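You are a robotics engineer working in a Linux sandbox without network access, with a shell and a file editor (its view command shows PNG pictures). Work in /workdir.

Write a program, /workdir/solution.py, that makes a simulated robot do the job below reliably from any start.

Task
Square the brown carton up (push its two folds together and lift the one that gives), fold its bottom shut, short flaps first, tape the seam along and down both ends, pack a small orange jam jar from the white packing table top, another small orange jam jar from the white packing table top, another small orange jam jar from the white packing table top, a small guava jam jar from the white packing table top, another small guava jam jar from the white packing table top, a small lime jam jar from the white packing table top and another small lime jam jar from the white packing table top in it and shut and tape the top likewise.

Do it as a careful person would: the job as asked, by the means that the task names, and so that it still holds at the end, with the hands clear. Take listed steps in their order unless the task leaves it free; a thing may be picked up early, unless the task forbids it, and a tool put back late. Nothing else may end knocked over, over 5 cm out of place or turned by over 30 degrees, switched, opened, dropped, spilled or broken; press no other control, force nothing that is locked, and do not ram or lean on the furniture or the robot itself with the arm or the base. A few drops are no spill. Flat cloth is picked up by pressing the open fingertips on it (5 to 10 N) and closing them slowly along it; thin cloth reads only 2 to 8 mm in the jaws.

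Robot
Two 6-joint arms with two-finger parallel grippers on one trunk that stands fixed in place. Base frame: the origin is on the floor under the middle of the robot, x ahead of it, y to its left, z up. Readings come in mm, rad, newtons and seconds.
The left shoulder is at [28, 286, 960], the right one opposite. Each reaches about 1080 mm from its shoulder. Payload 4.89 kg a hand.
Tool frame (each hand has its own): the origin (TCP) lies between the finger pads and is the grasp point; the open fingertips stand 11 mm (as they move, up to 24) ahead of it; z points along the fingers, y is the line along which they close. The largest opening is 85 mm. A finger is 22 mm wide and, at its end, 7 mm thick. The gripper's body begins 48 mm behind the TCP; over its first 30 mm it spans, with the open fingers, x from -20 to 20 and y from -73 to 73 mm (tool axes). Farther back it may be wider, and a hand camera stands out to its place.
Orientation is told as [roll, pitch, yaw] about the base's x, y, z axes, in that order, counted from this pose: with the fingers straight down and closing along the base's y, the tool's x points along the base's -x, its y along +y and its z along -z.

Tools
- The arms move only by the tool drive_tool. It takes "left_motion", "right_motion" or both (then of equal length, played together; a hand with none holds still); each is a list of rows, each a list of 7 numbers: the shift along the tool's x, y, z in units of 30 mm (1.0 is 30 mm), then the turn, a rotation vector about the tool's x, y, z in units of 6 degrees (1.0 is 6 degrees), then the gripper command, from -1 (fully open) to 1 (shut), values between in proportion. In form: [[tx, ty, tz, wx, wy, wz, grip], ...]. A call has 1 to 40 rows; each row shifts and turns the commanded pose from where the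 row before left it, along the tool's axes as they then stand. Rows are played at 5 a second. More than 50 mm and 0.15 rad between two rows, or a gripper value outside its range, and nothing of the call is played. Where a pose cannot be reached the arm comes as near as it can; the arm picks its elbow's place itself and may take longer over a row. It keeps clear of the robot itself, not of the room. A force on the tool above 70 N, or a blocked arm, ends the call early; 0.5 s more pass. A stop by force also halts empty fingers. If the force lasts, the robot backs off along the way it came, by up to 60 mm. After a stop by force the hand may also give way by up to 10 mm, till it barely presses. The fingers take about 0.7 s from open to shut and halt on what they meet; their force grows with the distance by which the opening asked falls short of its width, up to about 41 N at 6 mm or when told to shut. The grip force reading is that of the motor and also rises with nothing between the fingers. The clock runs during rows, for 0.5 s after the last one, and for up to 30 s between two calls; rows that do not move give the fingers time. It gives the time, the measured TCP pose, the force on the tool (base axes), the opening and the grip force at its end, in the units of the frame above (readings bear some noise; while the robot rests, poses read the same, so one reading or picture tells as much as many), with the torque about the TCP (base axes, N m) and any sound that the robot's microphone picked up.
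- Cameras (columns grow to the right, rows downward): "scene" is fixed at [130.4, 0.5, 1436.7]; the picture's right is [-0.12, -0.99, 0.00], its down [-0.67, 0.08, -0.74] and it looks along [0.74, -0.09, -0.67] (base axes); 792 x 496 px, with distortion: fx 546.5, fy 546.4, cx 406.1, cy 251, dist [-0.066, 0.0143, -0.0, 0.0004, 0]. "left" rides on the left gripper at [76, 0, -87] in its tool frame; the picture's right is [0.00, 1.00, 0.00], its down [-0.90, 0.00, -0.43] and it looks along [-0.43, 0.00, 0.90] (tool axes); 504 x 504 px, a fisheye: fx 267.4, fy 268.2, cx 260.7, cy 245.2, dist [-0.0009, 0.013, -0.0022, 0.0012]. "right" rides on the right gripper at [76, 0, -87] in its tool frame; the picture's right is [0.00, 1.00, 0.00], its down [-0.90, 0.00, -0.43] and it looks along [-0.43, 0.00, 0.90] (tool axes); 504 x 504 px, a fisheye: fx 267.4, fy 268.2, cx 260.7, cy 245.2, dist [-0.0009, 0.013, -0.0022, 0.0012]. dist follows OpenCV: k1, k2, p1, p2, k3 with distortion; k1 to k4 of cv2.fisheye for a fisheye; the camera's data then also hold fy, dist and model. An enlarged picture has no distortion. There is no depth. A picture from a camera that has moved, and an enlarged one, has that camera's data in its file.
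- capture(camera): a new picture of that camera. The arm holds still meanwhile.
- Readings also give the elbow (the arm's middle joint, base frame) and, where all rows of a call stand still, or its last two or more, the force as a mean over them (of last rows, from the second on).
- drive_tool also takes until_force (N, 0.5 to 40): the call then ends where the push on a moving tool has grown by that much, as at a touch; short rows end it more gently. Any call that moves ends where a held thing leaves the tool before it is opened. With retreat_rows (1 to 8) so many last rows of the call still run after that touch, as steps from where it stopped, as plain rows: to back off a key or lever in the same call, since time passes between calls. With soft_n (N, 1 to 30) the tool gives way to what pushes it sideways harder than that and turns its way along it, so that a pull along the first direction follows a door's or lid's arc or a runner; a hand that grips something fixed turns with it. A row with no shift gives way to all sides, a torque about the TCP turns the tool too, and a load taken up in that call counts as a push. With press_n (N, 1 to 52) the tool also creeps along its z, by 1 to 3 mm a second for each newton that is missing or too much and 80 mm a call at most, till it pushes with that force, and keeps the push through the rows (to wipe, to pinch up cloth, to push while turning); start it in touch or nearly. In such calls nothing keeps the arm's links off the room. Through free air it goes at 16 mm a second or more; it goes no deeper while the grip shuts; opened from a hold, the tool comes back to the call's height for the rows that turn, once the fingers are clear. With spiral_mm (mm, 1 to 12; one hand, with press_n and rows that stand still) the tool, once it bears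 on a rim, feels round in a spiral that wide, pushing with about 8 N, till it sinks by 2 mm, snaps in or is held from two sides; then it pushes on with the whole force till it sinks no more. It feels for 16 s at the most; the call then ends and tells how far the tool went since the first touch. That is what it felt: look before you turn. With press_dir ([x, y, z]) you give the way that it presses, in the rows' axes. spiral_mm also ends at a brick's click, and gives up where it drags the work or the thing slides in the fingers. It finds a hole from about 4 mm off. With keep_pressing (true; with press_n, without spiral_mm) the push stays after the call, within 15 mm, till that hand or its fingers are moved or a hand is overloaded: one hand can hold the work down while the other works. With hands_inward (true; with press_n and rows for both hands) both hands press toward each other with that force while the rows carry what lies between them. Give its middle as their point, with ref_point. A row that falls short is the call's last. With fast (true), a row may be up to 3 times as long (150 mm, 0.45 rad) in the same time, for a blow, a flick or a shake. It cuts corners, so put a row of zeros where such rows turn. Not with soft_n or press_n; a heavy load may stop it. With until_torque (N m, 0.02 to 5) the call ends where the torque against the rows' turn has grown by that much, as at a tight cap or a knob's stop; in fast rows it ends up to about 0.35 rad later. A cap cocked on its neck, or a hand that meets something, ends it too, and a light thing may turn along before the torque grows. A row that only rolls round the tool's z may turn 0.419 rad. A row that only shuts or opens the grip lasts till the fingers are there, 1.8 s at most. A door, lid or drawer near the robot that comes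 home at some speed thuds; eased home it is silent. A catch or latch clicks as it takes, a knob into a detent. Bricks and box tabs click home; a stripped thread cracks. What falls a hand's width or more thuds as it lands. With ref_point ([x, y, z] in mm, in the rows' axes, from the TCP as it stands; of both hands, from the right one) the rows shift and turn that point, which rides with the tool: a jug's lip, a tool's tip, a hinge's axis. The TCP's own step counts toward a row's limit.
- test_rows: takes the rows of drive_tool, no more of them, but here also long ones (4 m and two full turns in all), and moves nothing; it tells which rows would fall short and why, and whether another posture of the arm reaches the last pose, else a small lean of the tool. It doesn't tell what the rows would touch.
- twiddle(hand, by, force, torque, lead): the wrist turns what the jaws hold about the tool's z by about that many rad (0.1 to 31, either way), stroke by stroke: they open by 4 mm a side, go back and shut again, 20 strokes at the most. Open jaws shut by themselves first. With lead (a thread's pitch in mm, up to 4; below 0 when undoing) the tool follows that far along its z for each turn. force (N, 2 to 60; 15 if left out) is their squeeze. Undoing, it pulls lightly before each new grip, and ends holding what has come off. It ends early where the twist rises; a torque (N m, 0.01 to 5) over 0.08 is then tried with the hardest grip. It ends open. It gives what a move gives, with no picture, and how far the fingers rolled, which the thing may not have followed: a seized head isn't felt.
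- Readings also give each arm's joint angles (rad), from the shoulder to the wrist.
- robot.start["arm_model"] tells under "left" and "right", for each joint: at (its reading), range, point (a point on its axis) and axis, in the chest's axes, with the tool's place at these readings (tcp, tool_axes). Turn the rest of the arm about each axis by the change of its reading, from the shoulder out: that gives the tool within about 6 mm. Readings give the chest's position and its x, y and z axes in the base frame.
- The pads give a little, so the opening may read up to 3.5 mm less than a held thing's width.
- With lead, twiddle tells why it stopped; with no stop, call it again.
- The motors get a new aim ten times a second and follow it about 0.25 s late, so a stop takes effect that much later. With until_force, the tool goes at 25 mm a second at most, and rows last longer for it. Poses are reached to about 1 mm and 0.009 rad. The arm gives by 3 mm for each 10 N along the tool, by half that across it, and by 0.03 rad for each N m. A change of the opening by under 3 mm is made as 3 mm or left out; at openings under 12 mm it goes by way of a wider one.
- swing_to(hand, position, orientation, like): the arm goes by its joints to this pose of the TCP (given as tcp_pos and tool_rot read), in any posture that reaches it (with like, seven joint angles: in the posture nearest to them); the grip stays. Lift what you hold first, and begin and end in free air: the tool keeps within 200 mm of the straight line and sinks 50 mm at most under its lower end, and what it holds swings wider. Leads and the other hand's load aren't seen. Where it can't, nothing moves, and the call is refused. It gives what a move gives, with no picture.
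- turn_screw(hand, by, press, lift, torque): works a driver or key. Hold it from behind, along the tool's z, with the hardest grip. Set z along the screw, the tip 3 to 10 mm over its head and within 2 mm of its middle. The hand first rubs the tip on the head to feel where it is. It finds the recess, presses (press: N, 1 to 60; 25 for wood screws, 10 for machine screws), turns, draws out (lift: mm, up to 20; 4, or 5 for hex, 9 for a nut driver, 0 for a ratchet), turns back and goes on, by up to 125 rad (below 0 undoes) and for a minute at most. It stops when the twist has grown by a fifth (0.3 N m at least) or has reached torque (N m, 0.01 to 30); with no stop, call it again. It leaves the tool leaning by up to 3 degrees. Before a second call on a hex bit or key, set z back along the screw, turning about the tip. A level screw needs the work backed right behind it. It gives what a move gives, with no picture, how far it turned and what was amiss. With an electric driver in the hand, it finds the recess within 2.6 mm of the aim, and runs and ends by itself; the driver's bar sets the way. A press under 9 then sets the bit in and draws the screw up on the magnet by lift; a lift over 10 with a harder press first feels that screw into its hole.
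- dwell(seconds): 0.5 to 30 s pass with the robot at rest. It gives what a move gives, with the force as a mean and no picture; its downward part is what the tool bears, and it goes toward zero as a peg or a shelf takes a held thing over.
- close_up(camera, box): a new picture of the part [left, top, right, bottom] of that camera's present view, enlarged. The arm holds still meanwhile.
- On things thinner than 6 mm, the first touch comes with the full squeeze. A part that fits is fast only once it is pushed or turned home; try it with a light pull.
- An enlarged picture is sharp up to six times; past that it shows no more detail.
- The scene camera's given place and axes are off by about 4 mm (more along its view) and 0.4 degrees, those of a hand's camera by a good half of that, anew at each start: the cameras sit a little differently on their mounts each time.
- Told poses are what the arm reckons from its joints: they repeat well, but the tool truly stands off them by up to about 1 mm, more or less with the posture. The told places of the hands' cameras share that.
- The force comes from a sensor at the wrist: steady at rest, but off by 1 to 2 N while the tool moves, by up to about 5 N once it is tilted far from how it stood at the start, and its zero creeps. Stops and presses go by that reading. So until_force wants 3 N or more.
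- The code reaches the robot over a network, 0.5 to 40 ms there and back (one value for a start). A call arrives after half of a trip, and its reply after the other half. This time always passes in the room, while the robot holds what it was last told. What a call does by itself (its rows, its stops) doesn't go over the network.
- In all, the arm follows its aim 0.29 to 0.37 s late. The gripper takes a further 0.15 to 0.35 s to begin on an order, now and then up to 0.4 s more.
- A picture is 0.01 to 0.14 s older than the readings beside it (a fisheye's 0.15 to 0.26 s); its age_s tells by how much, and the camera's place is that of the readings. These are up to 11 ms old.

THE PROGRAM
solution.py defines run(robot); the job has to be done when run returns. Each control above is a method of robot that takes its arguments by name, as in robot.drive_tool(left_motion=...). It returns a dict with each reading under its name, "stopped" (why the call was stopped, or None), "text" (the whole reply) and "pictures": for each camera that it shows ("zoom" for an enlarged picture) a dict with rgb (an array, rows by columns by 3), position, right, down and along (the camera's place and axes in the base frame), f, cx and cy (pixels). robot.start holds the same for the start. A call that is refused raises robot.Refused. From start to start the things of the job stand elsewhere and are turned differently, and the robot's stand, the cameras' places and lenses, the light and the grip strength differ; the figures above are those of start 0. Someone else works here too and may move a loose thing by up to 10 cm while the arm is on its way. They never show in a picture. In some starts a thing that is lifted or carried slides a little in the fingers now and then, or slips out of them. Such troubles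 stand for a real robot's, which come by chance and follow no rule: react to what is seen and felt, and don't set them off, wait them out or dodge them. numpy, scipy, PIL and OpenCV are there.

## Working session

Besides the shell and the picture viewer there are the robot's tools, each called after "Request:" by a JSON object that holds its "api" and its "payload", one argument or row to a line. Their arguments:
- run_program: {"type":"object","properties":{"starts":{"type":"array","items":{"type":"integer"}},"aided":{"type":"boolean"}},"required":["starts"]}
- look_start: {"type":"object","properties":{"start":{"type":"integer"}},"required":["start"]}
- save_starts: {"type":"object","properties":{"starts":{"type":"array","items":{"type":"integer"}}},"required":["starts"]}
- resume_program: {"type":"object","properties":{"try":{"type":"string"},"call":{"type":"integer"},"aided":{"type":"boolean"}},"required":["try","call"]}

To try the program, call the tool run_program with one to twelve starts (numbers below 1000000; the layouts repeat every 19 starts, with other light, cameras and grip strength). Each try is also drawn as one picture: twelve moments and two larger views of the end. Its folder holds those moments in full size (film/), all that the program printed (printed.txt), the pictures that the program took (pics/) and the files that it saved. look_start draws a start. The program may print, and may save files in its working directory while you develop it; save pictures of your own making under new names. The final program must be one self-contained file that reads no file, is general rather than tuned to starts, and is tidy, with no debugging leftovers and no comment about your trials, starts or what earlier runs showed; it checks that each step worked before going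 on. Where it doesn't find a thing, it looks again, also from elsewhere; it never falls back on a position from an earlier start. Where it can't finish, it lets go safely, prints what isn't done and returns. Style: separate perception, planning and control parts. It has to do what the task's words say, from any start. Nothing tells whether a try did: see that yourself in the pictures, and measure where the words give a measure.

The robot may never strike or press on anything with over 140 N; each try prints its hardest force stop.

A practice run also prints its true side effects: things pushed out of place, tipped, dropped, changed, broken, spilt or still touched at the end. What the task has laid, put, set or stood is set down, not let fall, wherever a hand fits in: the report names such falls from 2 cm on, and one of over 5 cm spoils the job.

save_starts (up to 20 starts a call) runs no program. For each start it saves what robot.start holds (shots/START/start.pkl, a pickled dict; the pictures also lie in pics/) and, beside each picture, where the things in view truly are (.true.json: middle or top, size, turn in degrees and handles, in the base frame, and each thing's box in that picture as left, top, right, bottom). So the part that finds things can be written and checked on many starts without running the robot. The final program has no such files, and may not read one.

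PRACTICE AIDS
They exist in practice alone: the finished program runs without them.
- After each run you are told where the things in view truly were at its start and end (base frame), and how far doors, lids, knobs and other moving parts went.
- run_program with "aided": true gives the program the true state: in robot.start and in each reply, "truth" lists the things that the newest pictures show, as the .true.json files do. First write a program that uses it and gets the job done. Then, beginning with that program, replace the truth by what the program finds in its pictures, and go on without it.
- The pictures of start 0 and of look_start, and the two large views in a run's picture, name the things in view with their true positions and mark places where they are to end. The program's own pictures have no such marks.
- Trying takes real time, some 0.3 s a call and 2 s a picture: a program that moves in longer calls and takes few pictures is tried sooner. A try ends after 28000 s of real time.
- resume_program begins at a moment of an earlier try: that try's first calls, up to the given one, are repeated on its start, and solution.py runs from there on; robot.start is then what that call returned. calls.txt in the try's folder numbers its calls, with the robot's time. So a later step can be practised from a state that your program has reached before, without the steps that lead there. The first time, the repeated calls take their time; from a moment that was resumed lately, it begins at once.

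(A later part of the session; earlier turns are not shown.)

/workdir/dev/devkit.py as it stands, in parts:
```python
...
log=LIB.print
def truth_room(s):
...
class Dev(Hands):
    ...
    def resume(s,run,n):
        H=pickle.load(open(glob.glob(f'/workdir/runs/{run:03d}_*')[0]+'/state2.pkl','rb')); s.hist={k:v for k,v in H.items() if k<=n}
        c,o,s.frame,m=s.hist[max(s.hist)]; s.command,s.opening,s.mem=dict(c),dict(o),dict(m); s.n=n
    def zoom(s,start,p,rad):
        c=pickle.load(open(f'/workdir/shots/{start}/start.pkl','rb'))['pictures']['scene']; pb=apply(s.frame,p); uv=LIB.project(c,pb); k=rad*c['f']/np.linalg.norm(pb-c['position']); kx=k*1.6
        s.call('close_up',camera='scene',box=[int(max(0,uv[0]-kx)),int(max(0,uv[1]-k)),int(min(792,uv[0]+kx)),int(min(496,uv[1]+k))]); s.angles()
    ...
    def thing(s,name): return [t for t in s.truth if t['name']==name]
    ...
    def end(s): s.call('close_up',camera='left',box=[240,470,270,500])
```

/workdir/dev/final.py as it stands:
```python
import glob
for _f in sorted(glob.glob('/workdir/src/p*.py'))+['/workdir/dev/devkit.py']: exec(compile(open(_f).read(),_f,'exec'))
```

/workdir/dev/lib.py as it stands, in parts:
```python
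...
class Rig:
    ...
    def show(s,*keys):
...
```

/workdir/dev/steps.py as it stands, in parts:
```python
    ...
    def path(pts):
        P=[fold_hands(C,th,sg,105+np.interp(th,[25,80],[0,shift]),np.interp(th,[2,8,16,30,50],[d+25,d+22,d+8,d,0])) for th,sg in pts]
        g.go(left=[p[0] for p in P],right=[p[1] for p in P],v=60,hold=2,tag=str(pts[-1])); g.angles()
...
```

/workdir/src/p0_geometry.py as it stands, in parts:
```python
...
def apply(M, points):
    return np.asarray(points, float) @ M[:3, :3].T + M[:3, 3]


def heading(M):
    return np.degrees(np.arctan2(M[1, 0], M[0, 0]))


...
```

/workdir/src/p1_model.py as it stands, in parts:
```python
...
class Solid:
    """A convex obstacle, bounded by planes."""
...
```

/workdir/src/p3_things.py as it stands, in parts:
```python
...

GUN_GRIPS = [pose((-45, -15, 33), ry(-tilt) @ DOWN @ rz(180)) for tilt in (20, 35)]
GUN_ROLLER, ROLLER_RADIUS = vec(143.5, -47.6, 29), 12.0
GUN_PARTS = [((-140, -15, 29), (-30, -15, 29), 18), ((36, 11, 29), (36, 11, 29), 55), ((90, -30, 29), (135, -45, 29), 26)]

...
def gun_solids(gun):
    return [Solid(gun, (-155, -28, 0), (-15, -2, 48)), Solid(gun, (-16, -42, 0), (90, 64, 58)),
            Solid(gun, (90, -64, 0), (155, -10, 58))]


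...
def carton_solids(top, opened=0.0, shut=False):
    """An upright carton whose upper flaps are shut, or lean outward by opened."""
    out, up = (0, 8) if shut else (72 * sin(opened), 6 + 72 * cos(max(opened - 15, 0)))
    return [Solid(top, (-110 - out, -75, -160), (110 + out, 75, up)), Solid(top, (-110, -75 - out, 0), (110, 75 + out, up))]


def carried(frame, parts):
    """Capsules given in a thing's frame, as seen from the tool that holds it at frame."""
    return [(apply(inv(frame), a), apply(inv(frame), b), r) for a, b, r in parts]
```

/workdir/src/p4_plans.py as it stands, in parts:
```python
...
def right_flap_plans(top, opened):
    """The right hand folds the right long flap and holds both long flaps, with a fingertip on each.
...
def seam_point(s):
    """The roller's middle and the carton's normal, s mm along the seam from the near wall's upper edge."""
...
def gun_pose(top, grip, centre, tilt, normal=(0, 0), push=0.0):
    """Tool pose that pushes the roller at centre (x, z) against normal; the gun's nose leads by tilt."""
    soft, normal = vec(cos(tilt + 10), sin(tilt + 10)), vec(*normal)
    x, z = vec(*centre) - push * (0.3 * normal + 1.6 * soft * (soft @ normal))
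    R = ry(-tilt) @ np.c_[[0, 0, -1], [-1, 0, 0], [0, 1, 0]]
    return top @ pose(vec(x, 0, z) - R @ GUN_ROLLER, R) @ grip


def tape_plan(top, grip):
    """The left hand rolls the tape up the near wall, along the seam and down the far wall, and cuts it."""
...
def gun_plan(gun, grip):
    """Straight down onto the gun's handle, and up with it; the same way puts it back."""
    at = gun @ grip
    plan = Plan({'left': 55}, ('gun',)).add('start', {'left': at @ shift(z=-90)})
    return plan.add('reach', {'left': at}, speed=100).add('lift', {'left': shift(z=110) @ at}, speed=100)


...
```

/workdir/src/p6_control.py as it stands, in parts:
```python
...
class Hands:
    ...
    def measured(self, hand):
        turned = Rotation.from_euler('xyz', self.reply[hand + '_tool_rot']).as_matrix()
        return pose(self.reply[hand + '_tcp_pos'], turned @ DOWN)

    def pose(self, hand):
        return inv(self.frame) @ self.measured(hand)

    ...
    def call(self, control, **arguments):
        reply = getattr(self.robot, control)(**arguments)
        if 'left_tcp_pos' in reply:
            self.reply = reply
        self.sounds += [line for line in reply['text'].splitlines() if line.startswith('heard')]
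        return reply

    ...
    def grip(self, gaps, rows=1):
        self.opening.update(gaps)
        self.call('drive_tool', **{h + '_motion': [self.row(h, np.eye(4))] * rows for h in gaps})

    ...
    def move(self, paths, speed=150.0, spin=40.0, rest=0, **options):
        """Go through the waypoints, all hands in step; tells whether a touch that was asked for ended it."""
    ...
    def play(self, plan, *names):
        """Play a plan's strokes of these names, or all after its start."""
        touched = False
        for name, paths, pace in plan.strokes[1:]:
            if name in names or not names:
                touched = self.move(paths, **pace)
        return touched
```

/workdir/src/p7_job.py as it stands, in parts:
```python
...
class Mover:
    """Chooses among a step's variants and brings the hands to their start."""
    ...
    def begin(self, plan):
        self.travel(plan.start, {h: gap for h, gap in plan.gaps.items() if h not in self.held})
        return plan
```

```bash
cd /workdir && for r in 027 028 029; do echo == $r; cat runs/${r}_start12/solution.py 2>/dev/null; done; tail -40 runs/036_start12/calls.txt | cut -c1-200
```

```text
== 027
import sys,time; sys.path.insert(0,'/workdir/dev')
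from steps import *
def run(robot):
    g=Rig(robot); g.setup(12); g.resume(18,77); K=g.mem['K']
    p=GR[:3,3]; G2=T(p,ry(-5))@T(-p)@GR
    hand=lambda x,z,th: K@gunpose([x,0,z],0,th)@G2
    def near(x=-110,z=-20,r=80): g.zoom('scene',ap(K,[x,0,z]),r)
    th=lambda s:np.interp(s,[-25,10,40],[0,-25,-35])
    def at(s,N):
        c,n=seam_point(s); return hand(*roller_cmd(c,n,N,th(s)),th(s))
    Nf=lambda s:np.interp(s,[10,28],[4,6])
    g.go(left=at(-35,-4),hold=2,tag='free'); g.shot('left'); g.go(left=at(-35,4),v=20,hold=2,tag='on')
    p=-35
    for s in (-20,-8,0,5,10,15,20,25,32,45,60):
        g.go(left=[at(x,Nf(x)) for x in np.linspace(p,s,3)[1:]],v=35,w=15,hold=1,tag=f's{s}'); p=s
    near(-90,0); g.angles()
    g.end()
== 028
import sys,time; sys.path.insert(0,'/workdir/dev')
from steps import *
def run(robot):
    g=Rig(robot); g.setup(12); g.resume(27,90); K=g.mem['K']
    p=GR[:3,3]; G2=T(p,ry(-5))@T(-p)@GR
    hand=lambda x,z,th: K@gunpose([x,0,z],0,th)@G2
    def near(x=-110,z=-20,r=80): g.zoom('scene',ap(K,[x,0,z]),r)
    th=lambda s:np.interp(s,[-25,10,40,150,SEND-30],[0,-25,-35,-35,-50])
    def at(s,N,t=None):
        t=th(s) if t is None else t
        c,n=seam_point(s); return hand(*roller_cmd(c,n,N,t),t)
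    Nf=lambda s:np.interp(s,[10,28,SEND-28,SEND-10],[4,6,6,4])
    g.go(right=g.by('right',[0,0,8]),v=30); g.angles(); g.go(right=g.by('right',[20,0,30]),v=50); g.angles()
    hold=lambda z:two_tips(K,[-28,-56,5.75+z],[28,-56,5.75+z],50)[0]
    g.go(right=[T([40,0,0])@hold(30),hold(30)]); g.go(right=hold(-5),v=30,hold=2); g.angles()
    p=45
    for s in [*(S3+A([35,52,70,105,140,175,192,210])),SEND-15,SEND,SEND+15,SEND+30,SEND+45,SEND+58]:
        g.go(left=[at(x,Nf(x)) for x in np.linspace(p,s,5)[1:]],v=40,w=15,hold=1,tag=f's{s:.0f} {seam_point(s)[0]}'); p=s
    near(0,0,140); g.angles()
    for t in (-40,-35,-30,-25,-20,-10):
        r=g.go(left=at(p,3,t),v=40,w=15,hold=1,tag=f't{t}')
        if 'heard' in r['text']: break
    near(100,0,120)
    g.go(left=K@T([15,0,0])@inv(K)@g.aim('left'),v=20,hold=1);g.go(left=K@T([20,0,120])@inv(K)@g.aim('left'),v=60,hold=1)
    near(0,0,170); g.angles()
    g.end()
== 029
import sys,time; sys.path.insert(0,'/workdir/dev')
from steps import *
def run(robot):
    g=Rig(robot); g.setup(12); g.resume(28,102); K=g.mem['K']
    p=GR[:3,3]; G2=T(p,ry(-5))@T(-p)@GR
    hand=lambda x,z,th: K@gunpose([x,0,z],0,th)@G2
    def near(x=-110,z=-20,r=80): g.zoom('scene',ap(K,[x,0,z]),r)
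    def wall(z,N,t): return hand(*roller_cmd([120.5,z],[1,0],N,t),t)
    g.go(left=[hand(125,22,-50),hand(134,12,-50),wall(-8,-5,-50)],v=40,hold=1)
    g.go(left=wall(-8,4,-50),v=20,hold=1,tag='on')
    for z in (-16,-24,-32,-40,-48,-56): g.go(left=wall(z,4,-50),v=25,hold=1,tag=f'z{z}')
    g.angles()
    for t in (-45,-40,-35,-30,-25,-20):
        r=g.go(left=wall(-56,4,t),v=40,w=15,hold=1,tag=f't{t}')
        if 'heard' in r['text']: break
    g.angles()
    g.go(left=K@T([25,0,0])@inv(K)@g.aim('left'),v=20,hold=1);g.go(left=K@T([10,0,130])@inv(K)@g.aim('left'),v=60,hold=1)
    near(50,30,130); g.angles()
    g.end()
267 519.6 s drive_tool
268 521.0 s drive_tool
269 521.0 s close_up
270 527.9 s drive_tool
271 529.1 s drive_tool
272 529.1 s close_up
273 530.6 s drive_tool
274 532.1 s drive_tool
275 533.5 s drive_tool
276 533.5 s close_up
277 540.6 s drive_tool
278 540.6 s close_up
279 544.7 s drive_tool
280 546.3 s drive_tool
281 546.3 s close_up
282 550.0 s drive_tool
283 551.6 s drive_tool
284 553.7 s drive_tool
285 555.5 s drive_tool
286 560.1 s drive_tool
287 561.1 s drive_tool
288 561.1 s close_up
289 563.2 s drive_tool
290 570.4 s drive_tool
291 570.5 s close_up
292 571.5 s drive_tool
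293 573.3 s drive_tool
294 575.2 s drive_tool
295 575.2 s close_up
296 581.4 s drive_tool
297 581.5 s close_up
298 584.0 s drive_tool
299 585.0 s drive_tool
300 587.9 s drive_tool
301 587.9 s close_up
302 589.1 s drive_tool
303 590.2 s drive_tool
304 591.8 s drive_tool
305 591.8 s close_up
306 591.9 s close_up
```

```bash
cd /workdir && ls runs/036_start12/pics runs/036_start12/film runs/027_start12/pics | head -80; cat dev/ov.py; cat runs/036_start12/printed.txt | head
```

```text
runs/027_start12/pics:
106_zoom.json
106_zoom.png
108_left.json
108_left.png
123_zoom.json
123_zoom.png
124_zoom.json
124_zoom.png

runs/036_start12/film:
00_415s.png
01_438s.png
02_438s.png
03_464s.png
04_489s.png
05_489s.png
06_516s.png
07_516s.png
08_545s.png
09_573s.png
10_573s.png
11_592s.png

runs/036_start12/pics:
336_zoom.json
336_zoom.png
340_zoom.json
340_zoom.png
342_zoom.json
342_zoom.png
346_zoom.json
346_zoom.png
353_zoom.json
353_zoom.png
356_zoom.json
356_zoom.png
361_zoom.json
361_zoom.png
363_zoom.json
363_zoom.png
367_zoom.json
367_zoom.png
371_zoom.json
371_zoom.png
372_zoom.json
372_zoom.png
from steps import *
import cv2,glob
def overlay(f,lines,out,scale=2,crop=None,gain=1.5):
    c=load(f); im=cv2.resize(np.clip(c['rgb']*gain,0,255).astype(np.uint8),None,fx=scale,fy=scale,interpolation=cv2.INTER_CUBIC)
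    for P,col in lines:
        uv=(project(c,A(P,float))+.5)*scale-.5; cv2.polylines(im,[np.round(uv*16).astype(np.int32)],False,col,1,cv2.LINE_AA,4)
    if crop: im=im[crop[1]*scale:crop[3]*scale,crop[0]*scale:crop[2]*scale]
    from PIL import Image; Image.fromarray(im).save(out)
def state(run,n):
    h=pickle.load(open(glob.glob(f'/workdir/runs/{run:03d}_*')[0]+'/state.pkl','rb')); return h[max(k for k in h if k<=n)]
def circ(M,c,r,z): t=np.linspace(0,2*np.pi,40); return ap(M,np.c_[c[0]+r*np.cos(t),c[1]+r*np.sin(t),z+0*t])
```

```bash
cd /workdir && cat > solution.py <<'E'
import sys; sys.path.insert(0,'/workdir/dev')
from final import *
def run(robot):
    F,room,gun,flat,jars=truth_room(12)
    g=Dev(robot); g.resume(36,281); m=Mover(g,room)
    look=lambda:g.zoom(12,[300,130,80],190)
    try:
        top=pose((297.5,122.1,83.75),rz(110))
        room.solids['carton']=carton_solids(top,shut=True); room.solids['jars']=[]
        g.zoom(12,[100,200,30],150); g.show('gun'); log('nominal',gun[:3,3],heading(gun)); log([t for t in g.truth if 'gun' in t['name']])
        gp=gun_plan(gun,GUN_GRIPS[0]); m.begin(gp); g.call('capture',camera='left'); g.play(gp,'reach'); g.grip({'left':0}); g.call('capture',camera='left')
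        def inhand():
            t=g.thing('red tape gun')
            if t: log('   in hand',apply(inv(g.measured('left')),t[0]['centre']),'nominal',apply(inv(GUN_GRIPS[0]),(0,0,29)),'G2',apply(inv(G2),(0,0,29)),t[0])
        c=GUN_GRIPS[0][:3,3]; G2=pose(c,ry(-5))@pose(-c)@GUN_GRIPS[0]
        inhand(); g.play(gp,'lift'); g.call('capture',camera='left'); inhand()
        del room.solids['gun']; m.held['left']=carried(G2,GUN_PARTS)
        plan=tape_plan(top,G2); m.begin(plan); g.play(plan,'near'); g.call('capture',camera='left'); inhand()
        def along(s,push):
            centre,normal=seam_point(s)
            return gun_pose(top,G2,centre,np.interp(s,[-25,10,40,150,240],[0,-25,-35,-35,-42]),normal,push)
        for p in (2,4,6,8):
            g.tag=f'push {p}'; g.move({'left':along(-38,p)},speed=20,rest=4)
            if g.sounds: break
        g.call('capture',camera='left'); inhand(); g.zoom(12,apply(top,(-110,0,-20)),80)
        for s in (-28,-20,-8,0):
            g.tag=f's {s}'; g.move({'left':along(s,p)},speed=35,spin=15,rest=1)
        g.zoom(12,apply(top,(-110,0,-20)),80)
    except Trouble as e: log('TROUBLE',e); look()
    g.end()
E
```

```text
(no output)
```

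Request:
{"api": "resume_program", "payload": {
  "try": "036_start12",
  "call": 281,
  "aided": true
}}

```text
start 12: the program ran to its end; ended at 575 s after 23 calls; force stops 0; side effects: parcel back top is still touched; parcel front top is still touched; parcel gun is still touched; picture: runs/037_start12/film.png
truly, at the start (base frame, mm): brown carton middle [582.0, 14.0, 742.0], turned -35.0 degrees; small orange jam jar middle [832.0, -280.0, 766.0], turned -36.0 degrees; brown carton inside top [560.0, -16.0, 813.0], turned -35.0 degrees; small orange jam jar middle [811.0, -145.0, 766.0], turned -53.0 degrees; small orange jam jar middle [767.0, -218.0, 766.0], turned -56.0 degrees; small guava jam jar middle [903.0, -209.0, 766.0], turned -46.0 degrees; small guava jam jar middle [848.0, -90.0, 766.0], turned -47.0 degrees; small lime jam jar middle [899.0, -42.0, 766.0], turned -34.0 degrees; small lime jam jar middle [975.0, -122.0, 766.0], turned -31.0 degrees; brown carton back bottom flap middle [650.0, -131.0, 751.0], turned to 0.0 degrees (shut 90.0, open 0.0); red tape gun middle [492.0, 234.0, 769.0], turned 50.0 degrees; brown carton left top flap middle [596.0, 96.0, 748.0], turned to 0.0 degrees (shut 90.0, open 0.0); brown carton front top flap middle [627.0, 78.0, 742.0], turned to 0.0 degrees (shut 90.0, open 0.0); brown carton left wall middle [553.0, 34.0, 748.0], turned to 2.0 degrees (shut 90.0, open 0.0); brown carton back wall middle [696.0, -67.0, 751.0], turned to 178.0 degrees (shut 90.0, open 0.0); brown carton front bottom flap middle [536.0, -50.0, 742.0], turned to 0.0 degrees (shut 90.0, open 0.0)
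truly, at the end (base frame, mm): brown carton middle [646.0, 8.0, 785.0], turned -115.0 degrees; brown carton inside top [581.0, 38.0, 748.0], turned -115.0 degrees; brown carton front top flap middle [614.0, 23.0, 828.0], turned to 90.3 degrees (shut 90.0, open 0.0); brown carton back top flap middle [548.0, 52.0, 828.0], turned to 90.3 degrees (shut 90.0, open 0.0); red tape gun middle [528.0, -66.0, 970.0], turned -128.0 degrees; brown carton back wall middle [515.0, 67.0, 785.0], turned to 90.5 degrees (shut 90.0, open 0.0); brown carton right top flap middle [551.0, -27.0, 824.0], turned to 90.0 degrees (shut 90.0, open 0.0); brown carton right wall middle [536.0, -60.0, 785.0], turned to 89.5 degrees (shut 90.0, open 0.0); carton leaflet middle [927.0, 168.0, 873.0], turned -39.0 degrees
truly, parts that move: brown carton back bottom flap turns from 90 (shut) to 0 (open) degrees: 0 at the start, 0 to 90 on the way, 90 at the end; brown carton left top flap turns from 90 (shut) to 0 (open) degrees: 0 at the start, 0 to 98.3 on the way, 90 at the end; brown carton front top flap turns from 90 (shut) to 0 (open) degrees: 0 at the start, -50.1 to 90.3 on the way, 90.3 at the end; brown carton left wall turns from 90 (shut) to 0 (open) degrees: 2 at the start, 2 to 89.5 on the way, 89.5 at the end; brown carton back wall turns from 90 (shut) to 0 (open) degrees: 178 at the start, 90.5 to 178 on the way, 90.5 at the end; brown carton front bottom flap turns from 90 (shut) to 0 (open) degrees: 0 at the start, 0 to 90 on the way, 90 at the end; brown carton back top flap turns from 90 (shut) to 0 (open) degrees: 90.8 at the start, 90.3 to 90.8 on the way, 90.3 at the end; brown carton right top flap turns from 90 (shut) to 0 (open) degrees: 98 at the start, 90 to 98 on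 the way, 90 at the end
```

```bash
cd /workdir; W=400 ./lg 200 ; ./mz 3 600
```

```text
/workdir/runs/037_start12
       c[365.  146.6  45. ] yaw-70 tilt90 bw=90.5 bbf=90.0 fbf=90.0 lbf=89.7 lw=89.5 btf=90.3 ftf=90.3 ltf=90.0 rtf=90.0
nominal [ 95.6 198.3   0. ] 95.0
[]
[283] t=550  L p[117.1 124.2 117.9] f[0.8 1.  0.2] g54.7 R p[287.8 169.5 111.8] f[ 0.5  1.6 13.5] g50.4
[285] t=552 reach L p[114.2 154.6  33.9] f[0.6 0.9 0.3] g54.7 R p[287.8 169.4 111.8] f[ 0.1  1.6 13.6] g50.4
[286] t=554 grip L p[113.9 154.3  34.2] f[-0.   2.   3.4] g22.1 R p[287.8 169.4 111.8] f[ 0.5  1.9 12.9] g50.4
   in hand [ 43.3 -17.7  21.1] nominal [ 40.9 -15.   19.1] G2 [ 39.1 -15.   22.6] {'name': 'red tape gun', 'centre': [491.0, 238.0, 769.0], 'size': [307.0, 125.0, 58.0], 'yaw': 50.0, 'tilt': 0, 'foot_top_z': [740.0, 798.0], 'handles': [[445.0, 155.0, 769.0]]}
[288] t=556 lift L p[113.6 155.1 144. ] f[ 0.5  0.8 -4.1] g22.1 R p[287.8 169.5 111.8] f[ 0.4  1.5 13.4] g50.4
   in hand [ 43.8 -17.3  21.7] nominal [ 40.9 -15.   19.1] G2 [ 39.1 -15.   22.6] {'name': 'red tape gun', 'centre': [492.0, 239.0, 878.0], 'size': [307.0, 125.0, 58.0], 'yaw': 50.0, 'tilt': 0, 'foot_top_z': [848.0, 909.0], 'handles': [[445.0, 156.0, 879.0]]}
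[290] t=560  L p[360.6 -66.5 256.8] f[-0.8  1.2 -7.9] g22.1 R p[287.8 169.5 111.8] f[ 0.2  1.1 13.6] g50.4
[291] t=561 near L p[349.1 -34.  231.4] f[-0.7  1.  -7.9] g22.1 R p[287.8 169.5 111.8] f[ 0.8  1.6 13.4] g50.4
   in hand [ 44.5 -18.1  21.3] nominal [ 40.9 -15.   19.1] G2 [ 39.1 -15.   22.6] {'name': 'red tape gun', 'centre': [500.0, -126.0, 922.0], 'size': [307.0, 125.0, 58.0], 'yaw': 154.0, 'tilt': 85, 'foot_top_z': [766.0, 1077.0], 'handles': [[515.0, -114.0, 1015.0]]}
[293] t=564 push 2 L p[344.6 -20.7 233.2] f[ 1.2 -1.9 -7.9] g22.1 R p[287.8 169.5 111.8] f[ 0.6  2.  13.2] g50.4
[294] t=565 push 4 L p[343.5 -17.1 234.2] f[ 1.5 -4.2 -7.4] g22.1 R p[287.9 169.4 111.8] f[ 0.1  2.1 12.9] g50.4
[295] t=567 push 6 L p[342.3 -14.4 234.7] f[ 1.7 -4.7 -8.3] g22.4 R p[287.8 169.5 111.8] f[ 0.2  2.1 12.9] g50.4
[296] t=569 push 8 L p[341.4 -12.2 235.4] f[ 1.8 -5.9 -8.9] g22.4 R p[287.8 169.5 111.8] f[ 0.2  2.6 13.2] g50.4
   in hand [ 44.2 -18.9  21.6] nominal [ 40.9 -15.   19.1] G2 [ 39.1 -15.   22.6] {'name': 'red tape gun', 'centre': [509.0, -108.0, 927.0], 'size': [307.0, 125.0, 58.0], 'yaw': -168.0, 'tilt': 85, 'foot_top_z': [768.0, 1086.0], 'handles': [[526.0, -90.0, 1019.0]]}
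       c[365.  146.6  45. ] yaw-70 tilt90 bw=90.5 fbf=90.0 lbf=89.7 lw=89.5 btf=90.3 ftf=90.3 ltf=90.0 rtf=90.0
[299] t=570 s -28 L p[340.9 -11.8 245.2] f[ 2.  -5.7 -9. ] g22.4 R p[287.8 169.5 111.8] f[-0.2  2.8 12.8] g50.4
[300] t=571 s -20 L p[337.2  -0.2 253.9] f[ 1.7 -5.1 -9.3] g22.4 R p[287.8 169.5 111.8] f[-0.2  2.8 13.2] g50.4
[301] t=573 s -8 L p[326.9  26.8 264.9] f[ 2.5 -6.1 -9.1] g22.7 R p[287.7 169.6 111.8] f[-0.5  2.8 12.9] g50.4
[302] t=575 s 0 L p[321.   44.5 269.9] f[ 2.1 -6.4 -9.3] g22.7 R p[287.6 169.7 111.8] f[-0.4  2.8 12.9] g50.4
       c[364.3 147.3  45. ] yaw-70 tilt90 bw=90.5 fbf=90.0 lbf=89.7 lw=89.5 btf=90.3 ftf=90.3 ltf=90.0 rtf=90.0
['347_zoom.png', '348_zoom.png', '350_left.png', '353_left.png', '355_left.png', '359_left.png', '364_left.png', '365_zoom.png', '370_zoom.png']
```

View /workdir/view/m.png

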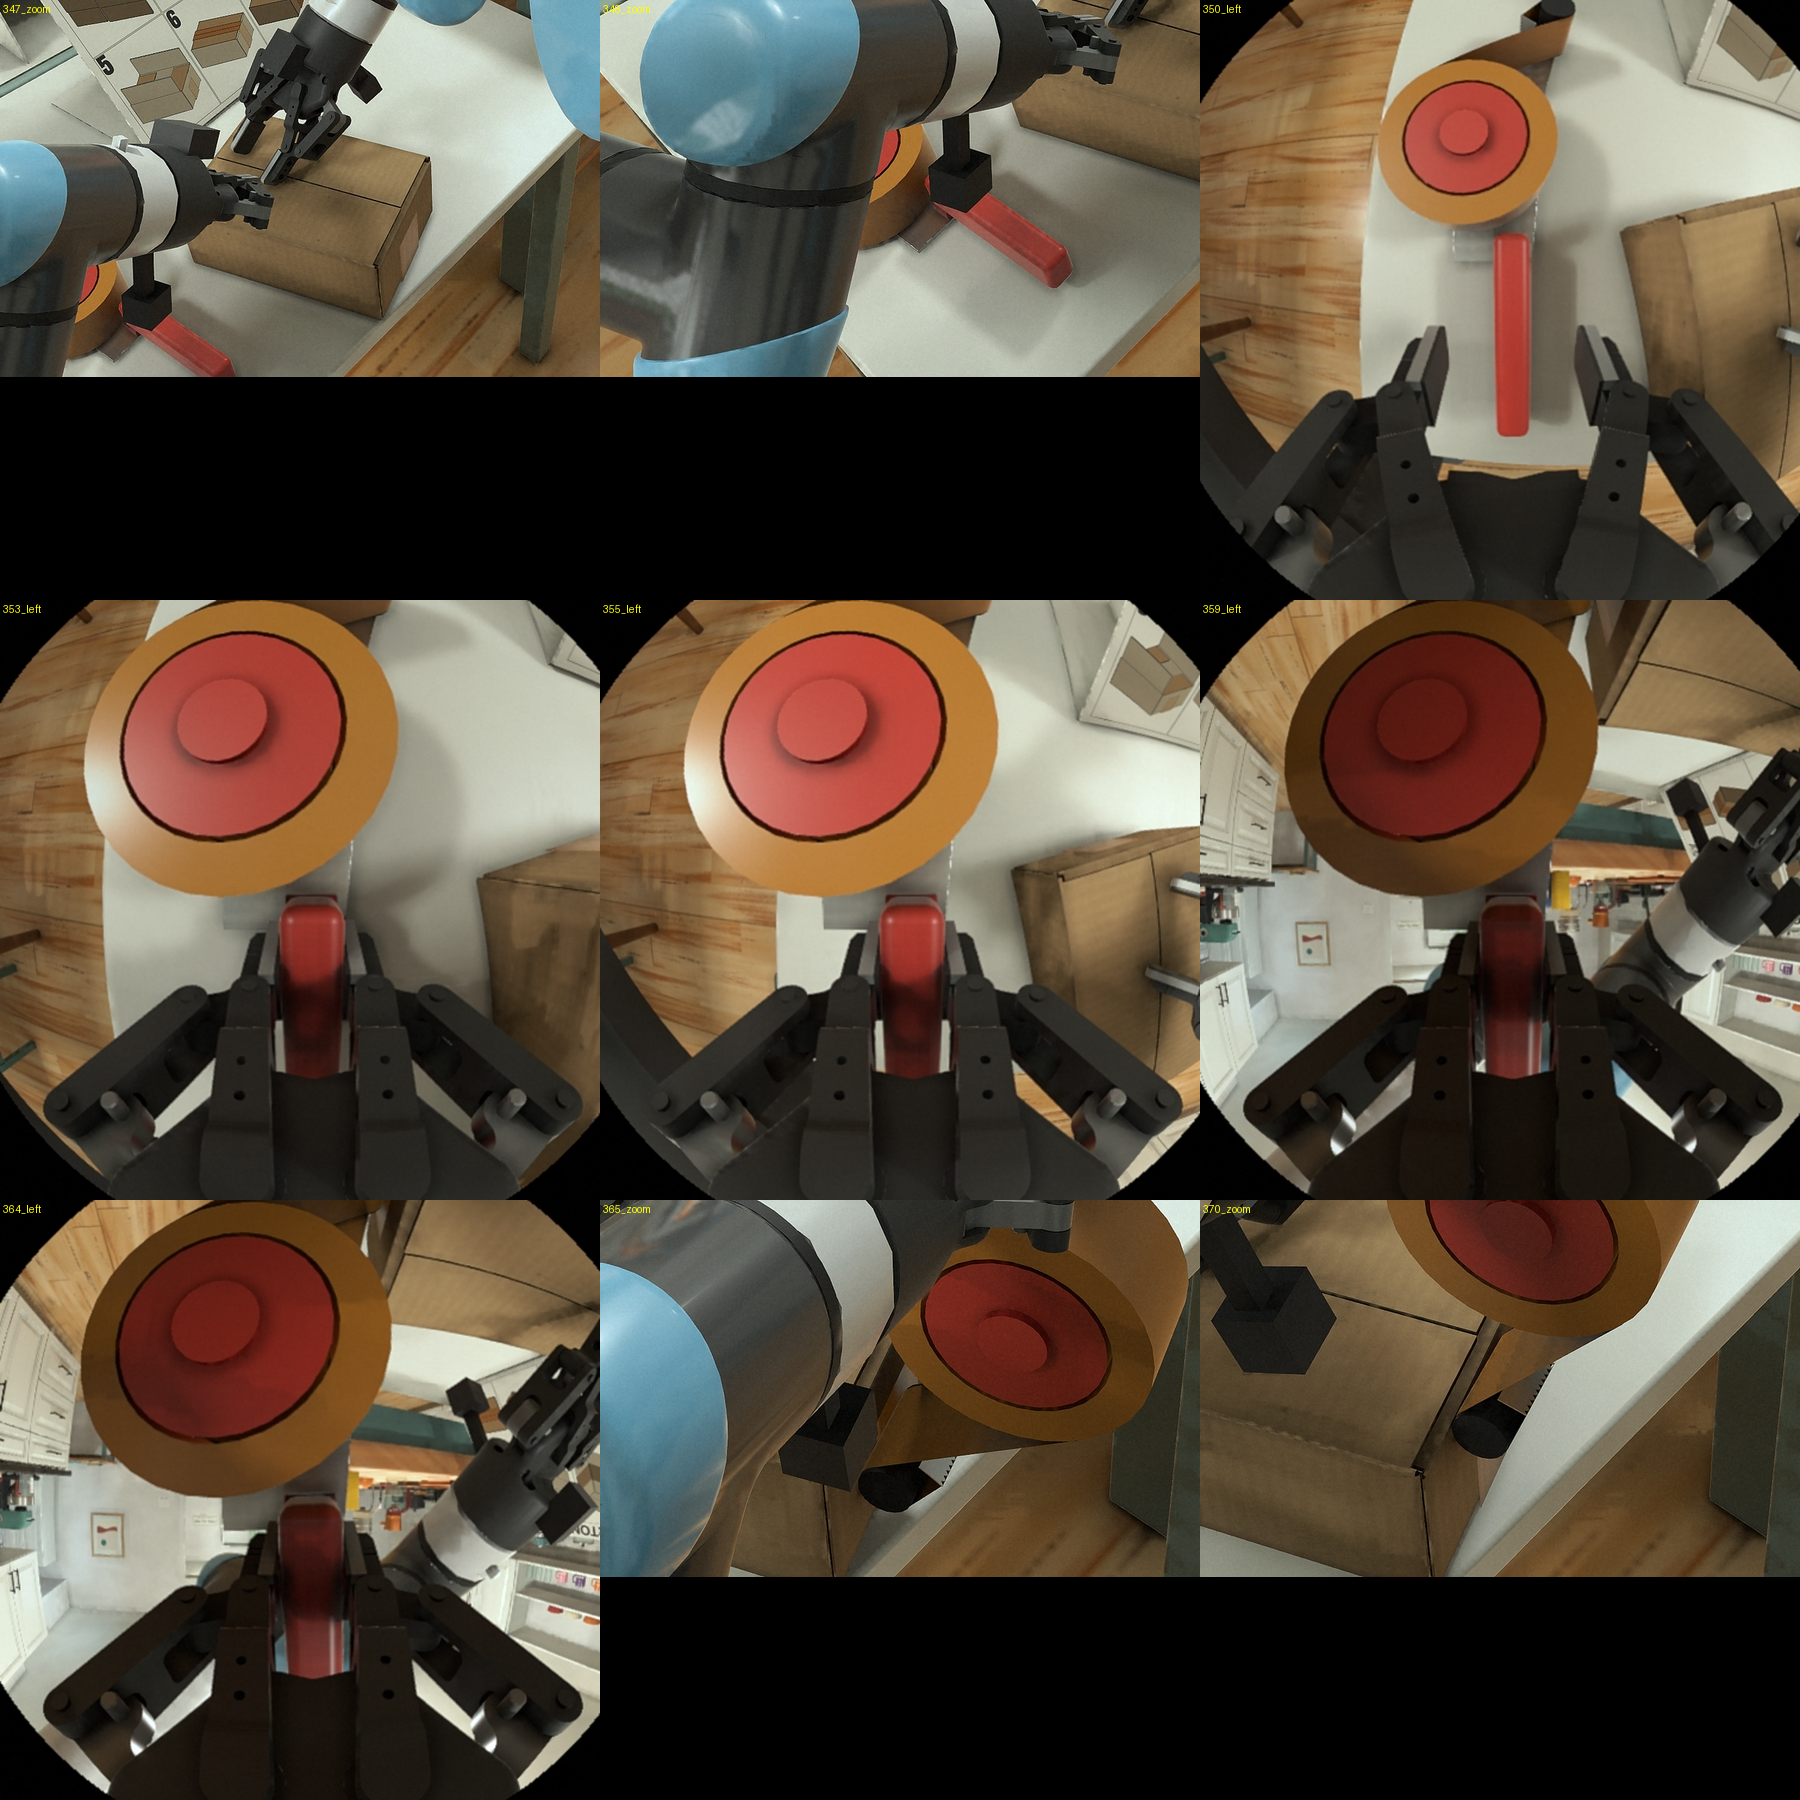

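```bash
cd /workdir && python3 - <<'E'
p='src/p3_things.py'; s=open(p).read()
s=s.replace("pose((-45, -15, 33)","pose((-45, -17.8, 33)").replace("vec(143.5, -47.6, 29)","vec(143.5, -50.4, 29)").replace("((-140, -15, 29), (-30, -15, 29), 18)","((-140, -18, 29), (-30, -18, 29), 18)").replace("Solid(gun, (-155, -28, 0), (-15, -2, 48))","Solid(gun, (-155, -30, 0), (-15, -5, 48))")
open(p,'w').write(s)
E
cat > solution.py <<'E'
import sys; sys.path.insert(0,'/workdir/dev')
from final import *
def run(robot):
    F,room,gun,flat,jars=truth_room(12)
    g=Dev(robot); g.resume(36,281); m=Mover(g,room)
    look=lambda:g.zoom(12,[300,130,80],190)
    try:
        top=pose((297.5,122.1,83.75),rz(110))
        room.solids['carton']=carton_solids(top,shut=True); room.solids['jars']=[]
        right=next(right_flap_plans(top,52))
        gun=inv(F)@pose((491.3,238.3,740),rz(50))
        gp=gun_plan(gun,GUN_GRIPS[0]); m.begin(gp); g.play(gp,'reach'); g.grip({'left':0}); g.call('capture',camera='left'); log(g.thing('red tape gun'))
        G2=inv(gun)@g.pose('left'); log(G2[:3,3])
        g.play(gp,'lift')
        del room.solids['gun']; m.held['left']=carried(G2,GUN_PARTS)
        plan=tape_plan(top,G2); m.begin(plan); g.play(plan,'near','on'); g.play(plan,'up'); look()
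        g.play(right,'aside'); g.play(plan,'along'); look(); g.play(plan,'over','down'); g.call('capture',camera='left'); log(g.thing('red tape gun'))
        for t in (-44,-40,-36,-32):
            g.play(plan,f'cut {t}')
            if any('snap' in x for x in g.sounds): break
        g.play(plan,'leave'); look(); log(len(g.sounds),g.sounds[-3:])
        g.play(right,'leave'); look()
    except Trouble as e: log('TROUBLE',e); look()
    g.end()
E
```

```text
(no output)
```

Request:
{"api": "resume_program", "payload": {
  "try": "036_start12",
  "call": 281,
  "aided": true
}}

```text
start 12: the program ran to its end; ended at 594 s after 26 calls; force stops 0; side effects: parcel gun is still touched; picture: runs/038_start12/film.png
truly, at the start (base frame, mm): brown carton middle [582.0, 14.0, 742.0], turned -35.0 degrees; small orange jam jar middle [832.0, -280.0, 766.0], turned -36.0 degrees; brown carton inside top [560.0, -16.0, 813.0], turned -35.0 degrees; small orange jam jar middle [811.0, -145.0, 766.0], turned -53.0 degrees; small orange jam jar middle [767.0, -218.0, 766.0], turned -56.0 degrees; small guava jam jar middle [903.0, -209.0, 766.0], turned -46.0 degrees; small guava jam jar middle [848.0, -90.0, 766.0], turned -47.0 degrees; small lime jam jar middle [899.0, -42.0, 766.0], turned -34.0 degrees; small lime jam jar middle [975.0, -122.0, 766.0], turned -31.0 degrees; brown carton back bottom flap middle [650.0, -131.0, 751.0], turned to 0.0 degrees (shut 90.0, open 0.0); red tape gun middle [492.0, 234.0, 769.0], turned 50.0 degrees; brown carton left top flap middle [596.0, 96.0, 748.0], turned to 0.0 degrees (shut 90.0, open 0.0); brown carton front top flap middle [627.0, 78.0, 742.0], turned to 0.0 degrees (shut 90.0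, open 0.0); brown carton left wall middle [553.0, 34.0, 748.0], turned to 2.0 degrees (shut 90.0, open 0.0); brown carton back wall middle [696.0, -67.0, 751.0], turned to 178.0 degrees (shut 90.0, open 0.0); brown carton front bottom flap middle [536.0, -50.0, 742.0], turned to 0.0 degrees (shut 90.0, open 0.0)
truly, at the end (base frame, mm): brown carton middle [646.0, 7.0, 785.0], turned -115.0 degrees; red tape gun middle [662.0, 201.0, 1005.0], turned -107.0 degrees; brown carton front top flap middle [614.0, 22.0, 828.0], turned to 90.3 degrees (shut 90.0, open 0.0); brown carton left top flap middle [610.0, 101.0, 824.0], turned to 90.0 degrees (shut 90.0, open 0.0); brown carton right top flap middle [551.0, -28.0, 824.0], turned to 90.0 degrees (shut 90.0, open 0.0); brown carton back top flap middle [547.0, 51.0, 828.0], turned to 90.3 degrees (shut 90.0, open 0.0); brown carton front bottom flap middle [614.0, 22.0, 742.0], turned to 90.0 degrees (shut 90.0, open 0.0); brown carton left wall middle [625.0, 133.0, 785.0], turned to 89.5 degrees (shut 90.0, open 0.0); brown carton right wall middle [536.0, -61.0, 785.0], turned to 89.5 degrees (shut 90.0, open 0.0); brown carton back wall middle [515.0, 66.0, 785.0], turned to 90.5 degrees (shut 90.0, open 0.0); carton leaflet middle [927.0, 168.0, 873.0], turned -39.0 degrees; ice pop mould middle [1003.0, -296.0, 942.0], turned -41.0 degrees
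truly, parts that move: brown carton back bottom flap turns from 90 (shut) to 0 (open) degrees: 0 at the start, 0 to 90 on the way, 90 at the end; brown carton left top flap turns from 90 (shut) to 0 (open) degrees: 0 at the start, 0 to 90 on the way, 90 at the end; brown carton front top flap turns from 90 (shut) to 0 (open) degrees: 0 at the start, 0 to 90.3 on the way, 90.3 at the end; brown carton left wall turns from 90 (shut) to 0 (open) degrees: 2 at the start, 2 to 89.5 on the way, 89.5 at the end; brown carton back wall turns from 90 (shut) to 0 (open) degrees: 178 at the start, 90.5 to 178 on the way, 90.5 at the end; brown carton front bottom flap turns from 90 (shut) to 0 (open) degrees: 0 at the start, 0 to 90 on the way, 90 at the end; brown carton back top flap turns from 90 (shut) to 0 (open) degrees: 90.3 at the start, 89.9 to 90.3 on the way, 90.3 at the end; brown carton right top flap turns from 90 (shut) to 0 (open) degrees: 90 at the start, 90 to 90 on the way, 90 at the end
```

```bash
cd /workdir; W=300 ./lg 200 ; ./mz 3 600 1:-1
```

```text
/workdir/runs/038_start12
[282] t=550  L p[116.  126.9 118.3] f[0.6 1.2 0.1] g54.7 R p[287.8 169.4 111.8] f[ 0.4  1.8 13.6] g50.4
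[283] t=552 reach L p[113.5 158.   33.3] f[0.3 0.7 0.4] g54.7 R p[287.8 169.4 111.8] f[ 0.8  2.3 13. ] g50.4
[284] t=554 grip L p[113.2 157.6  33.6] f[0.3 0.4 1. ] g22.1 R p[287.8 169.4 111.8] f[-0.   2.4 13.1] g50.4
[{'name': 'red tape gun', 'centre': [491.0, 239.0, 769.0], 'size': [307.0, 125.0, 58.0], 'yaw': 50.0, 'tilt': 0, 'foot_top_z': [740.0, 798.0], 'handles': [[445.0, 156.0, 769.0]]}]
[-44.9 -17.3  33.6]
[286] t=556 lift L p[112.5 157.5 144.1] f[ 0.4  0.7 -4.3] g22.1 R p[287.8 169.5 111.8] f[ 0.4  1.8 13.3] g50.4
[287] t=560  L p[360.8 -67.1 256. ] f[-0.4  0.7 -8. ] g22.1 R p[287.8 169.5 111.8] f[-0.1  1.8 13. ] g50.4
[288] t=561 near L p[348.6 -34.7 230.8] f[-0.5  0.9 -8.2] g22.1 R p[287.8 169.5 111.8] f[ 0.1  1.6 13.9] g50.4
[289] t=563 on L p[342.7 -18.  234.2] f[ 0.6 -3.  -8.1] g22.1 R p[287.8 169.5 111.8] f[ 0.4  1.8 13.1] g50.4 heard: rip
[290] t=571 up L p[293.3 117.9 272.9] f[-0.6 -0.  -2.1] g22.1 R p[287.8 169.5 111.8] f[ 0.5  2.3 12.9] g50.4 heard: rip, rip, rip
       c[365.  146.6  45. ] yaw-70 tilt90 bw=90.5 bbf=90.0 lw=89.5 rw=89.5 btf=90.3 ftf=90.3 ltf=90.0 rtf=90.0
[292] t=572 aside L p[293.4 118.1 272.9] f[-0.6  0.2 -1.6] g22.1 R p[287.8 168.2 118.3] f[0.4 1.7 0.1] g49.9
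[293] t=574 aside L p[293.1 118.5 273.4] f[0.3 0.3 0.6] g22.1 R p[359.7 145.2 132. ] f[1.  2.4 1.4] g49.9
[294] t=575 aside L p[293.  118.2 273.5] f[0.4 0.4 0.2] g22.1 R p[359.7 144.7 111.4] f[ 0.4  1.4 14. ] g50.4
[295] t=582 along L p[220.5 318.7 260.9] f[-0.7 -0.4 -1.7] g22.4 R p[359.2 146.9 110.7] f[-1.1  4.4 11.8] g51.2 heard: snap, rip, rip
       c[365.  146.6  45. ] yaw-70 tilt90 bw=90.5 bbf=90.0 lw=89.5 rw=89.5 btf=90.3 ftf=90.3 ltf=90.0 rtf=90.0
[297] t=584 over L p[212.8 341.5 231.1] f[-0.8  0.6 -8.9] g22.1 R p[359.2 147.  110.7] f[-1.3  4.8 11.9] g51.2
[298] t=585 down L p[211.9 341.3 230.8] f[-2.9  4.6 -9.2] g22.1 R p[359.3 146.8 110.7] f[-1.1  3.9 12.3] g50.9
[299] t=588 down L p[212.4 341.4 187.2] f[-2.7  4.4 -8.7] g22.1 R p[359.3 146.8 110.7] f[-1.1  3.5 12.8] g50.9
[{'name': 'red tape gun', 'centre': [664.0, 206.0, 906.0], 'size': [307.0, 125.0, 58.0], 'yaw': -108.0, 'tilt': 93, 'foot_top_z': [753.0, 1058.0], 'handles': [[689.0, 281.0, 958.0]]}]
[301] t=589 cut -44 L p[216.4 330.8 193.5] f[-2.2  4.5 -9.9] g22.1 R p[359.5 146.6 110.7] f[-1.   2.5 13. ] g50.9 heard: snap
[302] t=590 leave L p[215.2 333.5 203.5] f[-0.8  0.8 -9.6] g22.1 R p[359.4 146.6 110.7] f[-0.6  3.3 12.4] g50.9
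[303] t=592 leave L p[215.4 333.4 293.8] f[-0.6  0.1 -9.2] g22.1 R p[359.4 146.6 110.7] f[-0.6  3.5 12.1] g50.9
       c[365.  146.6  45. ] yaw-70 tilt90 bw=90.5 bbf=90.0 lw=89.5 rw=89.5 btf=90.3 ftf=90.3 ltf=90.0 rtf=90.0
4 ['heard: rip, rip, rip', 'heard: snap, rip, rip', 'heard: snap']
[305] t=594 leave L p[215.7 333.4 293.6] f[-0.8  0.1 -9.3] g22.1 R p[409.8 163.2 177. ] f[0.9 1.9 1.4] g49.9
       c[365.  146.6  45. ] yaw-70 tilt90 bw=90.5 bbf=90.0 lw=89.5 rw=89.5 btf=90.3 ftf=90.3 ltf=90.0 rtf=90.0
['352_left.png', '358_zoom.png', '364_zoom.png', '368_left.png', '372_zoom.png', '374_zoom.png']
```

View /workdir/view/m.png

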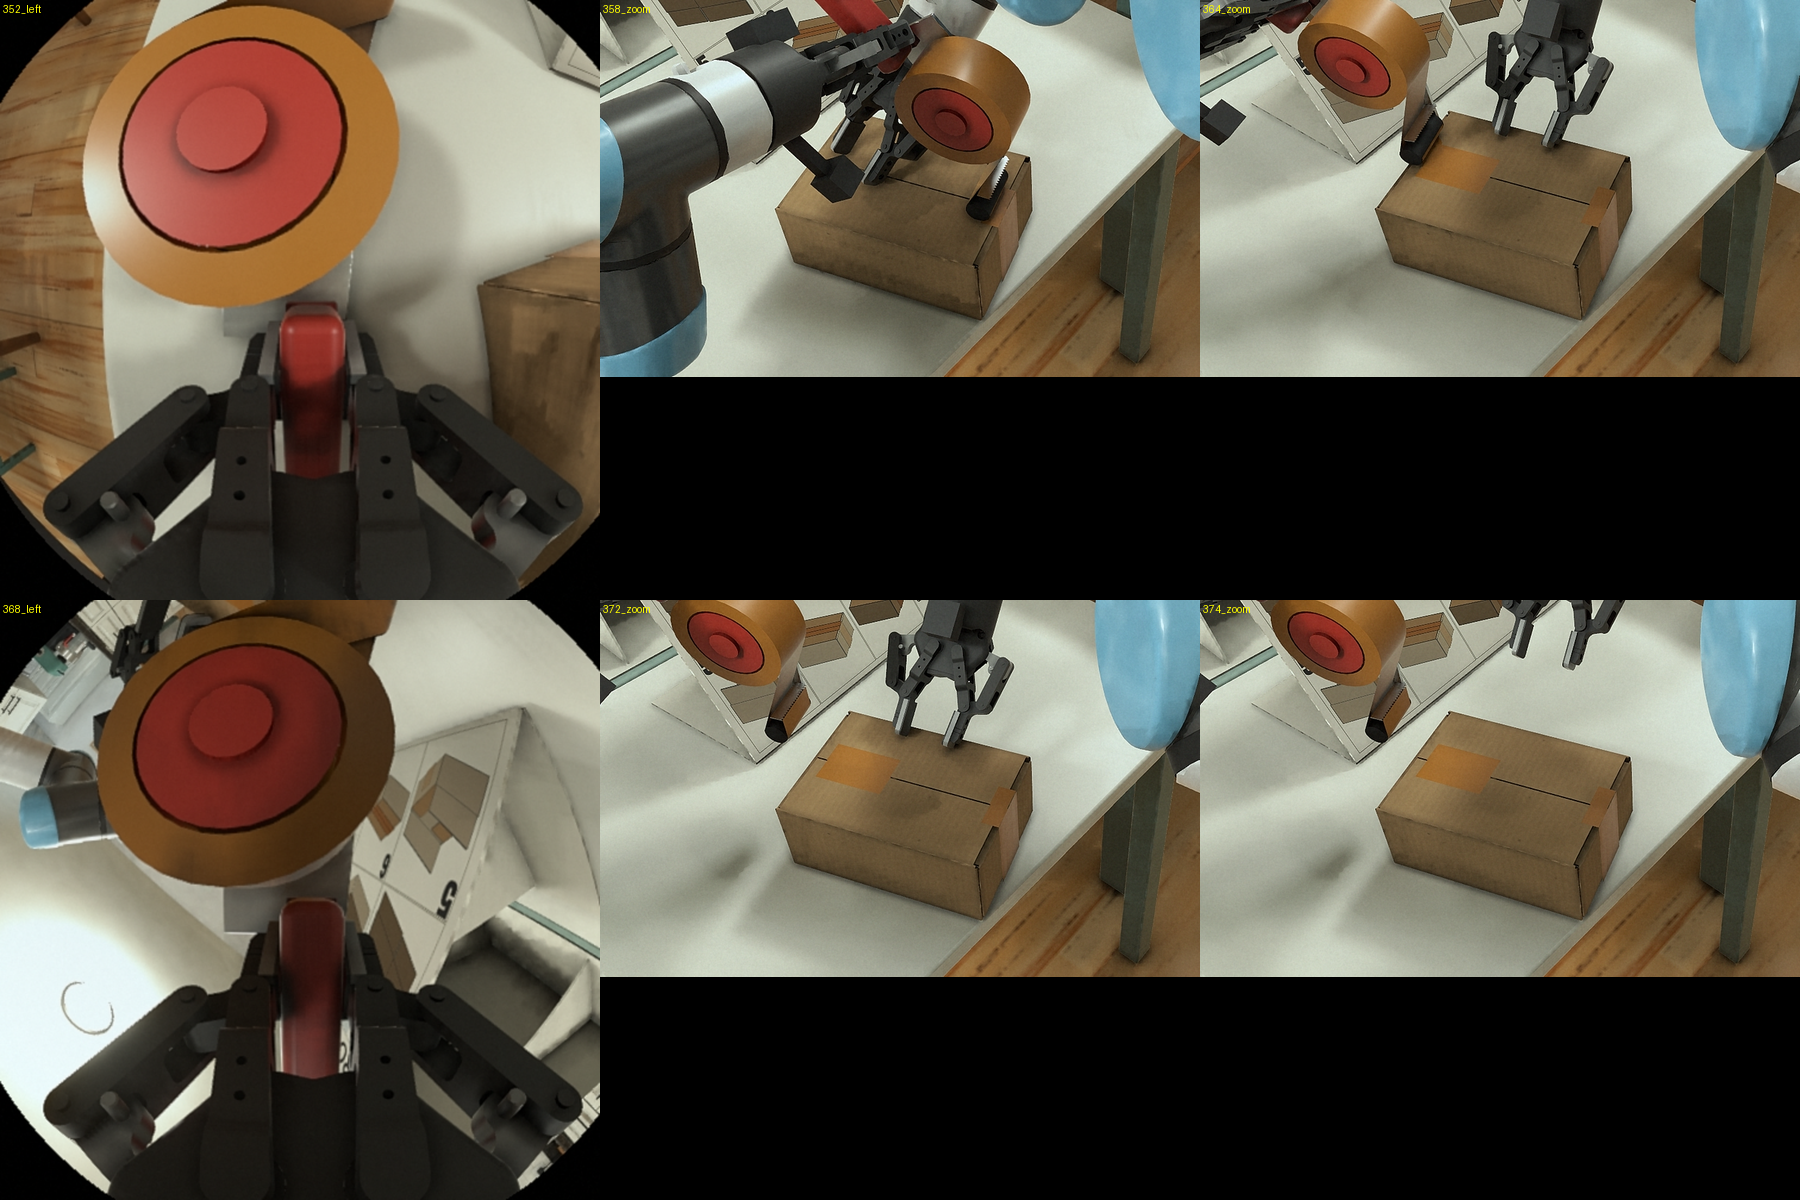

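```bash
cd /workdir && python3 - <<'E'
s=open('solution.py').read()
a=s.index("        g.play(right,'aside')"); b=s.index("    except Trouble")
s=s[:a]+"""        g.play(right,'aside')
        def along(s,push=6):
            centre,normal=seam_point(s)
            return gun_pose(top,G2,centre,np.interp(s,[-25,10,40,150,240],[0,-25,-35,-35,-42]),normal,push)
        for s in range(60,200,15):
            g.tag=f'x {s-132}'; g.move({'left':along(s)},speed=45,spin=15,rest=1)
            if s in (75,105,135): g.zoom(12,apply(top,(s-132,0,50)),110); g.call('capture',camera='right')
"""+s[b:]
s=s.replace("g.play(plan,'up'); look()","g.play(plan,'up')").replace("g.call('capture',camera='left'); log(g.thing('red tape gun'))","")
open('solution.py','w').write(s)
E
```

```text
(no output)
```

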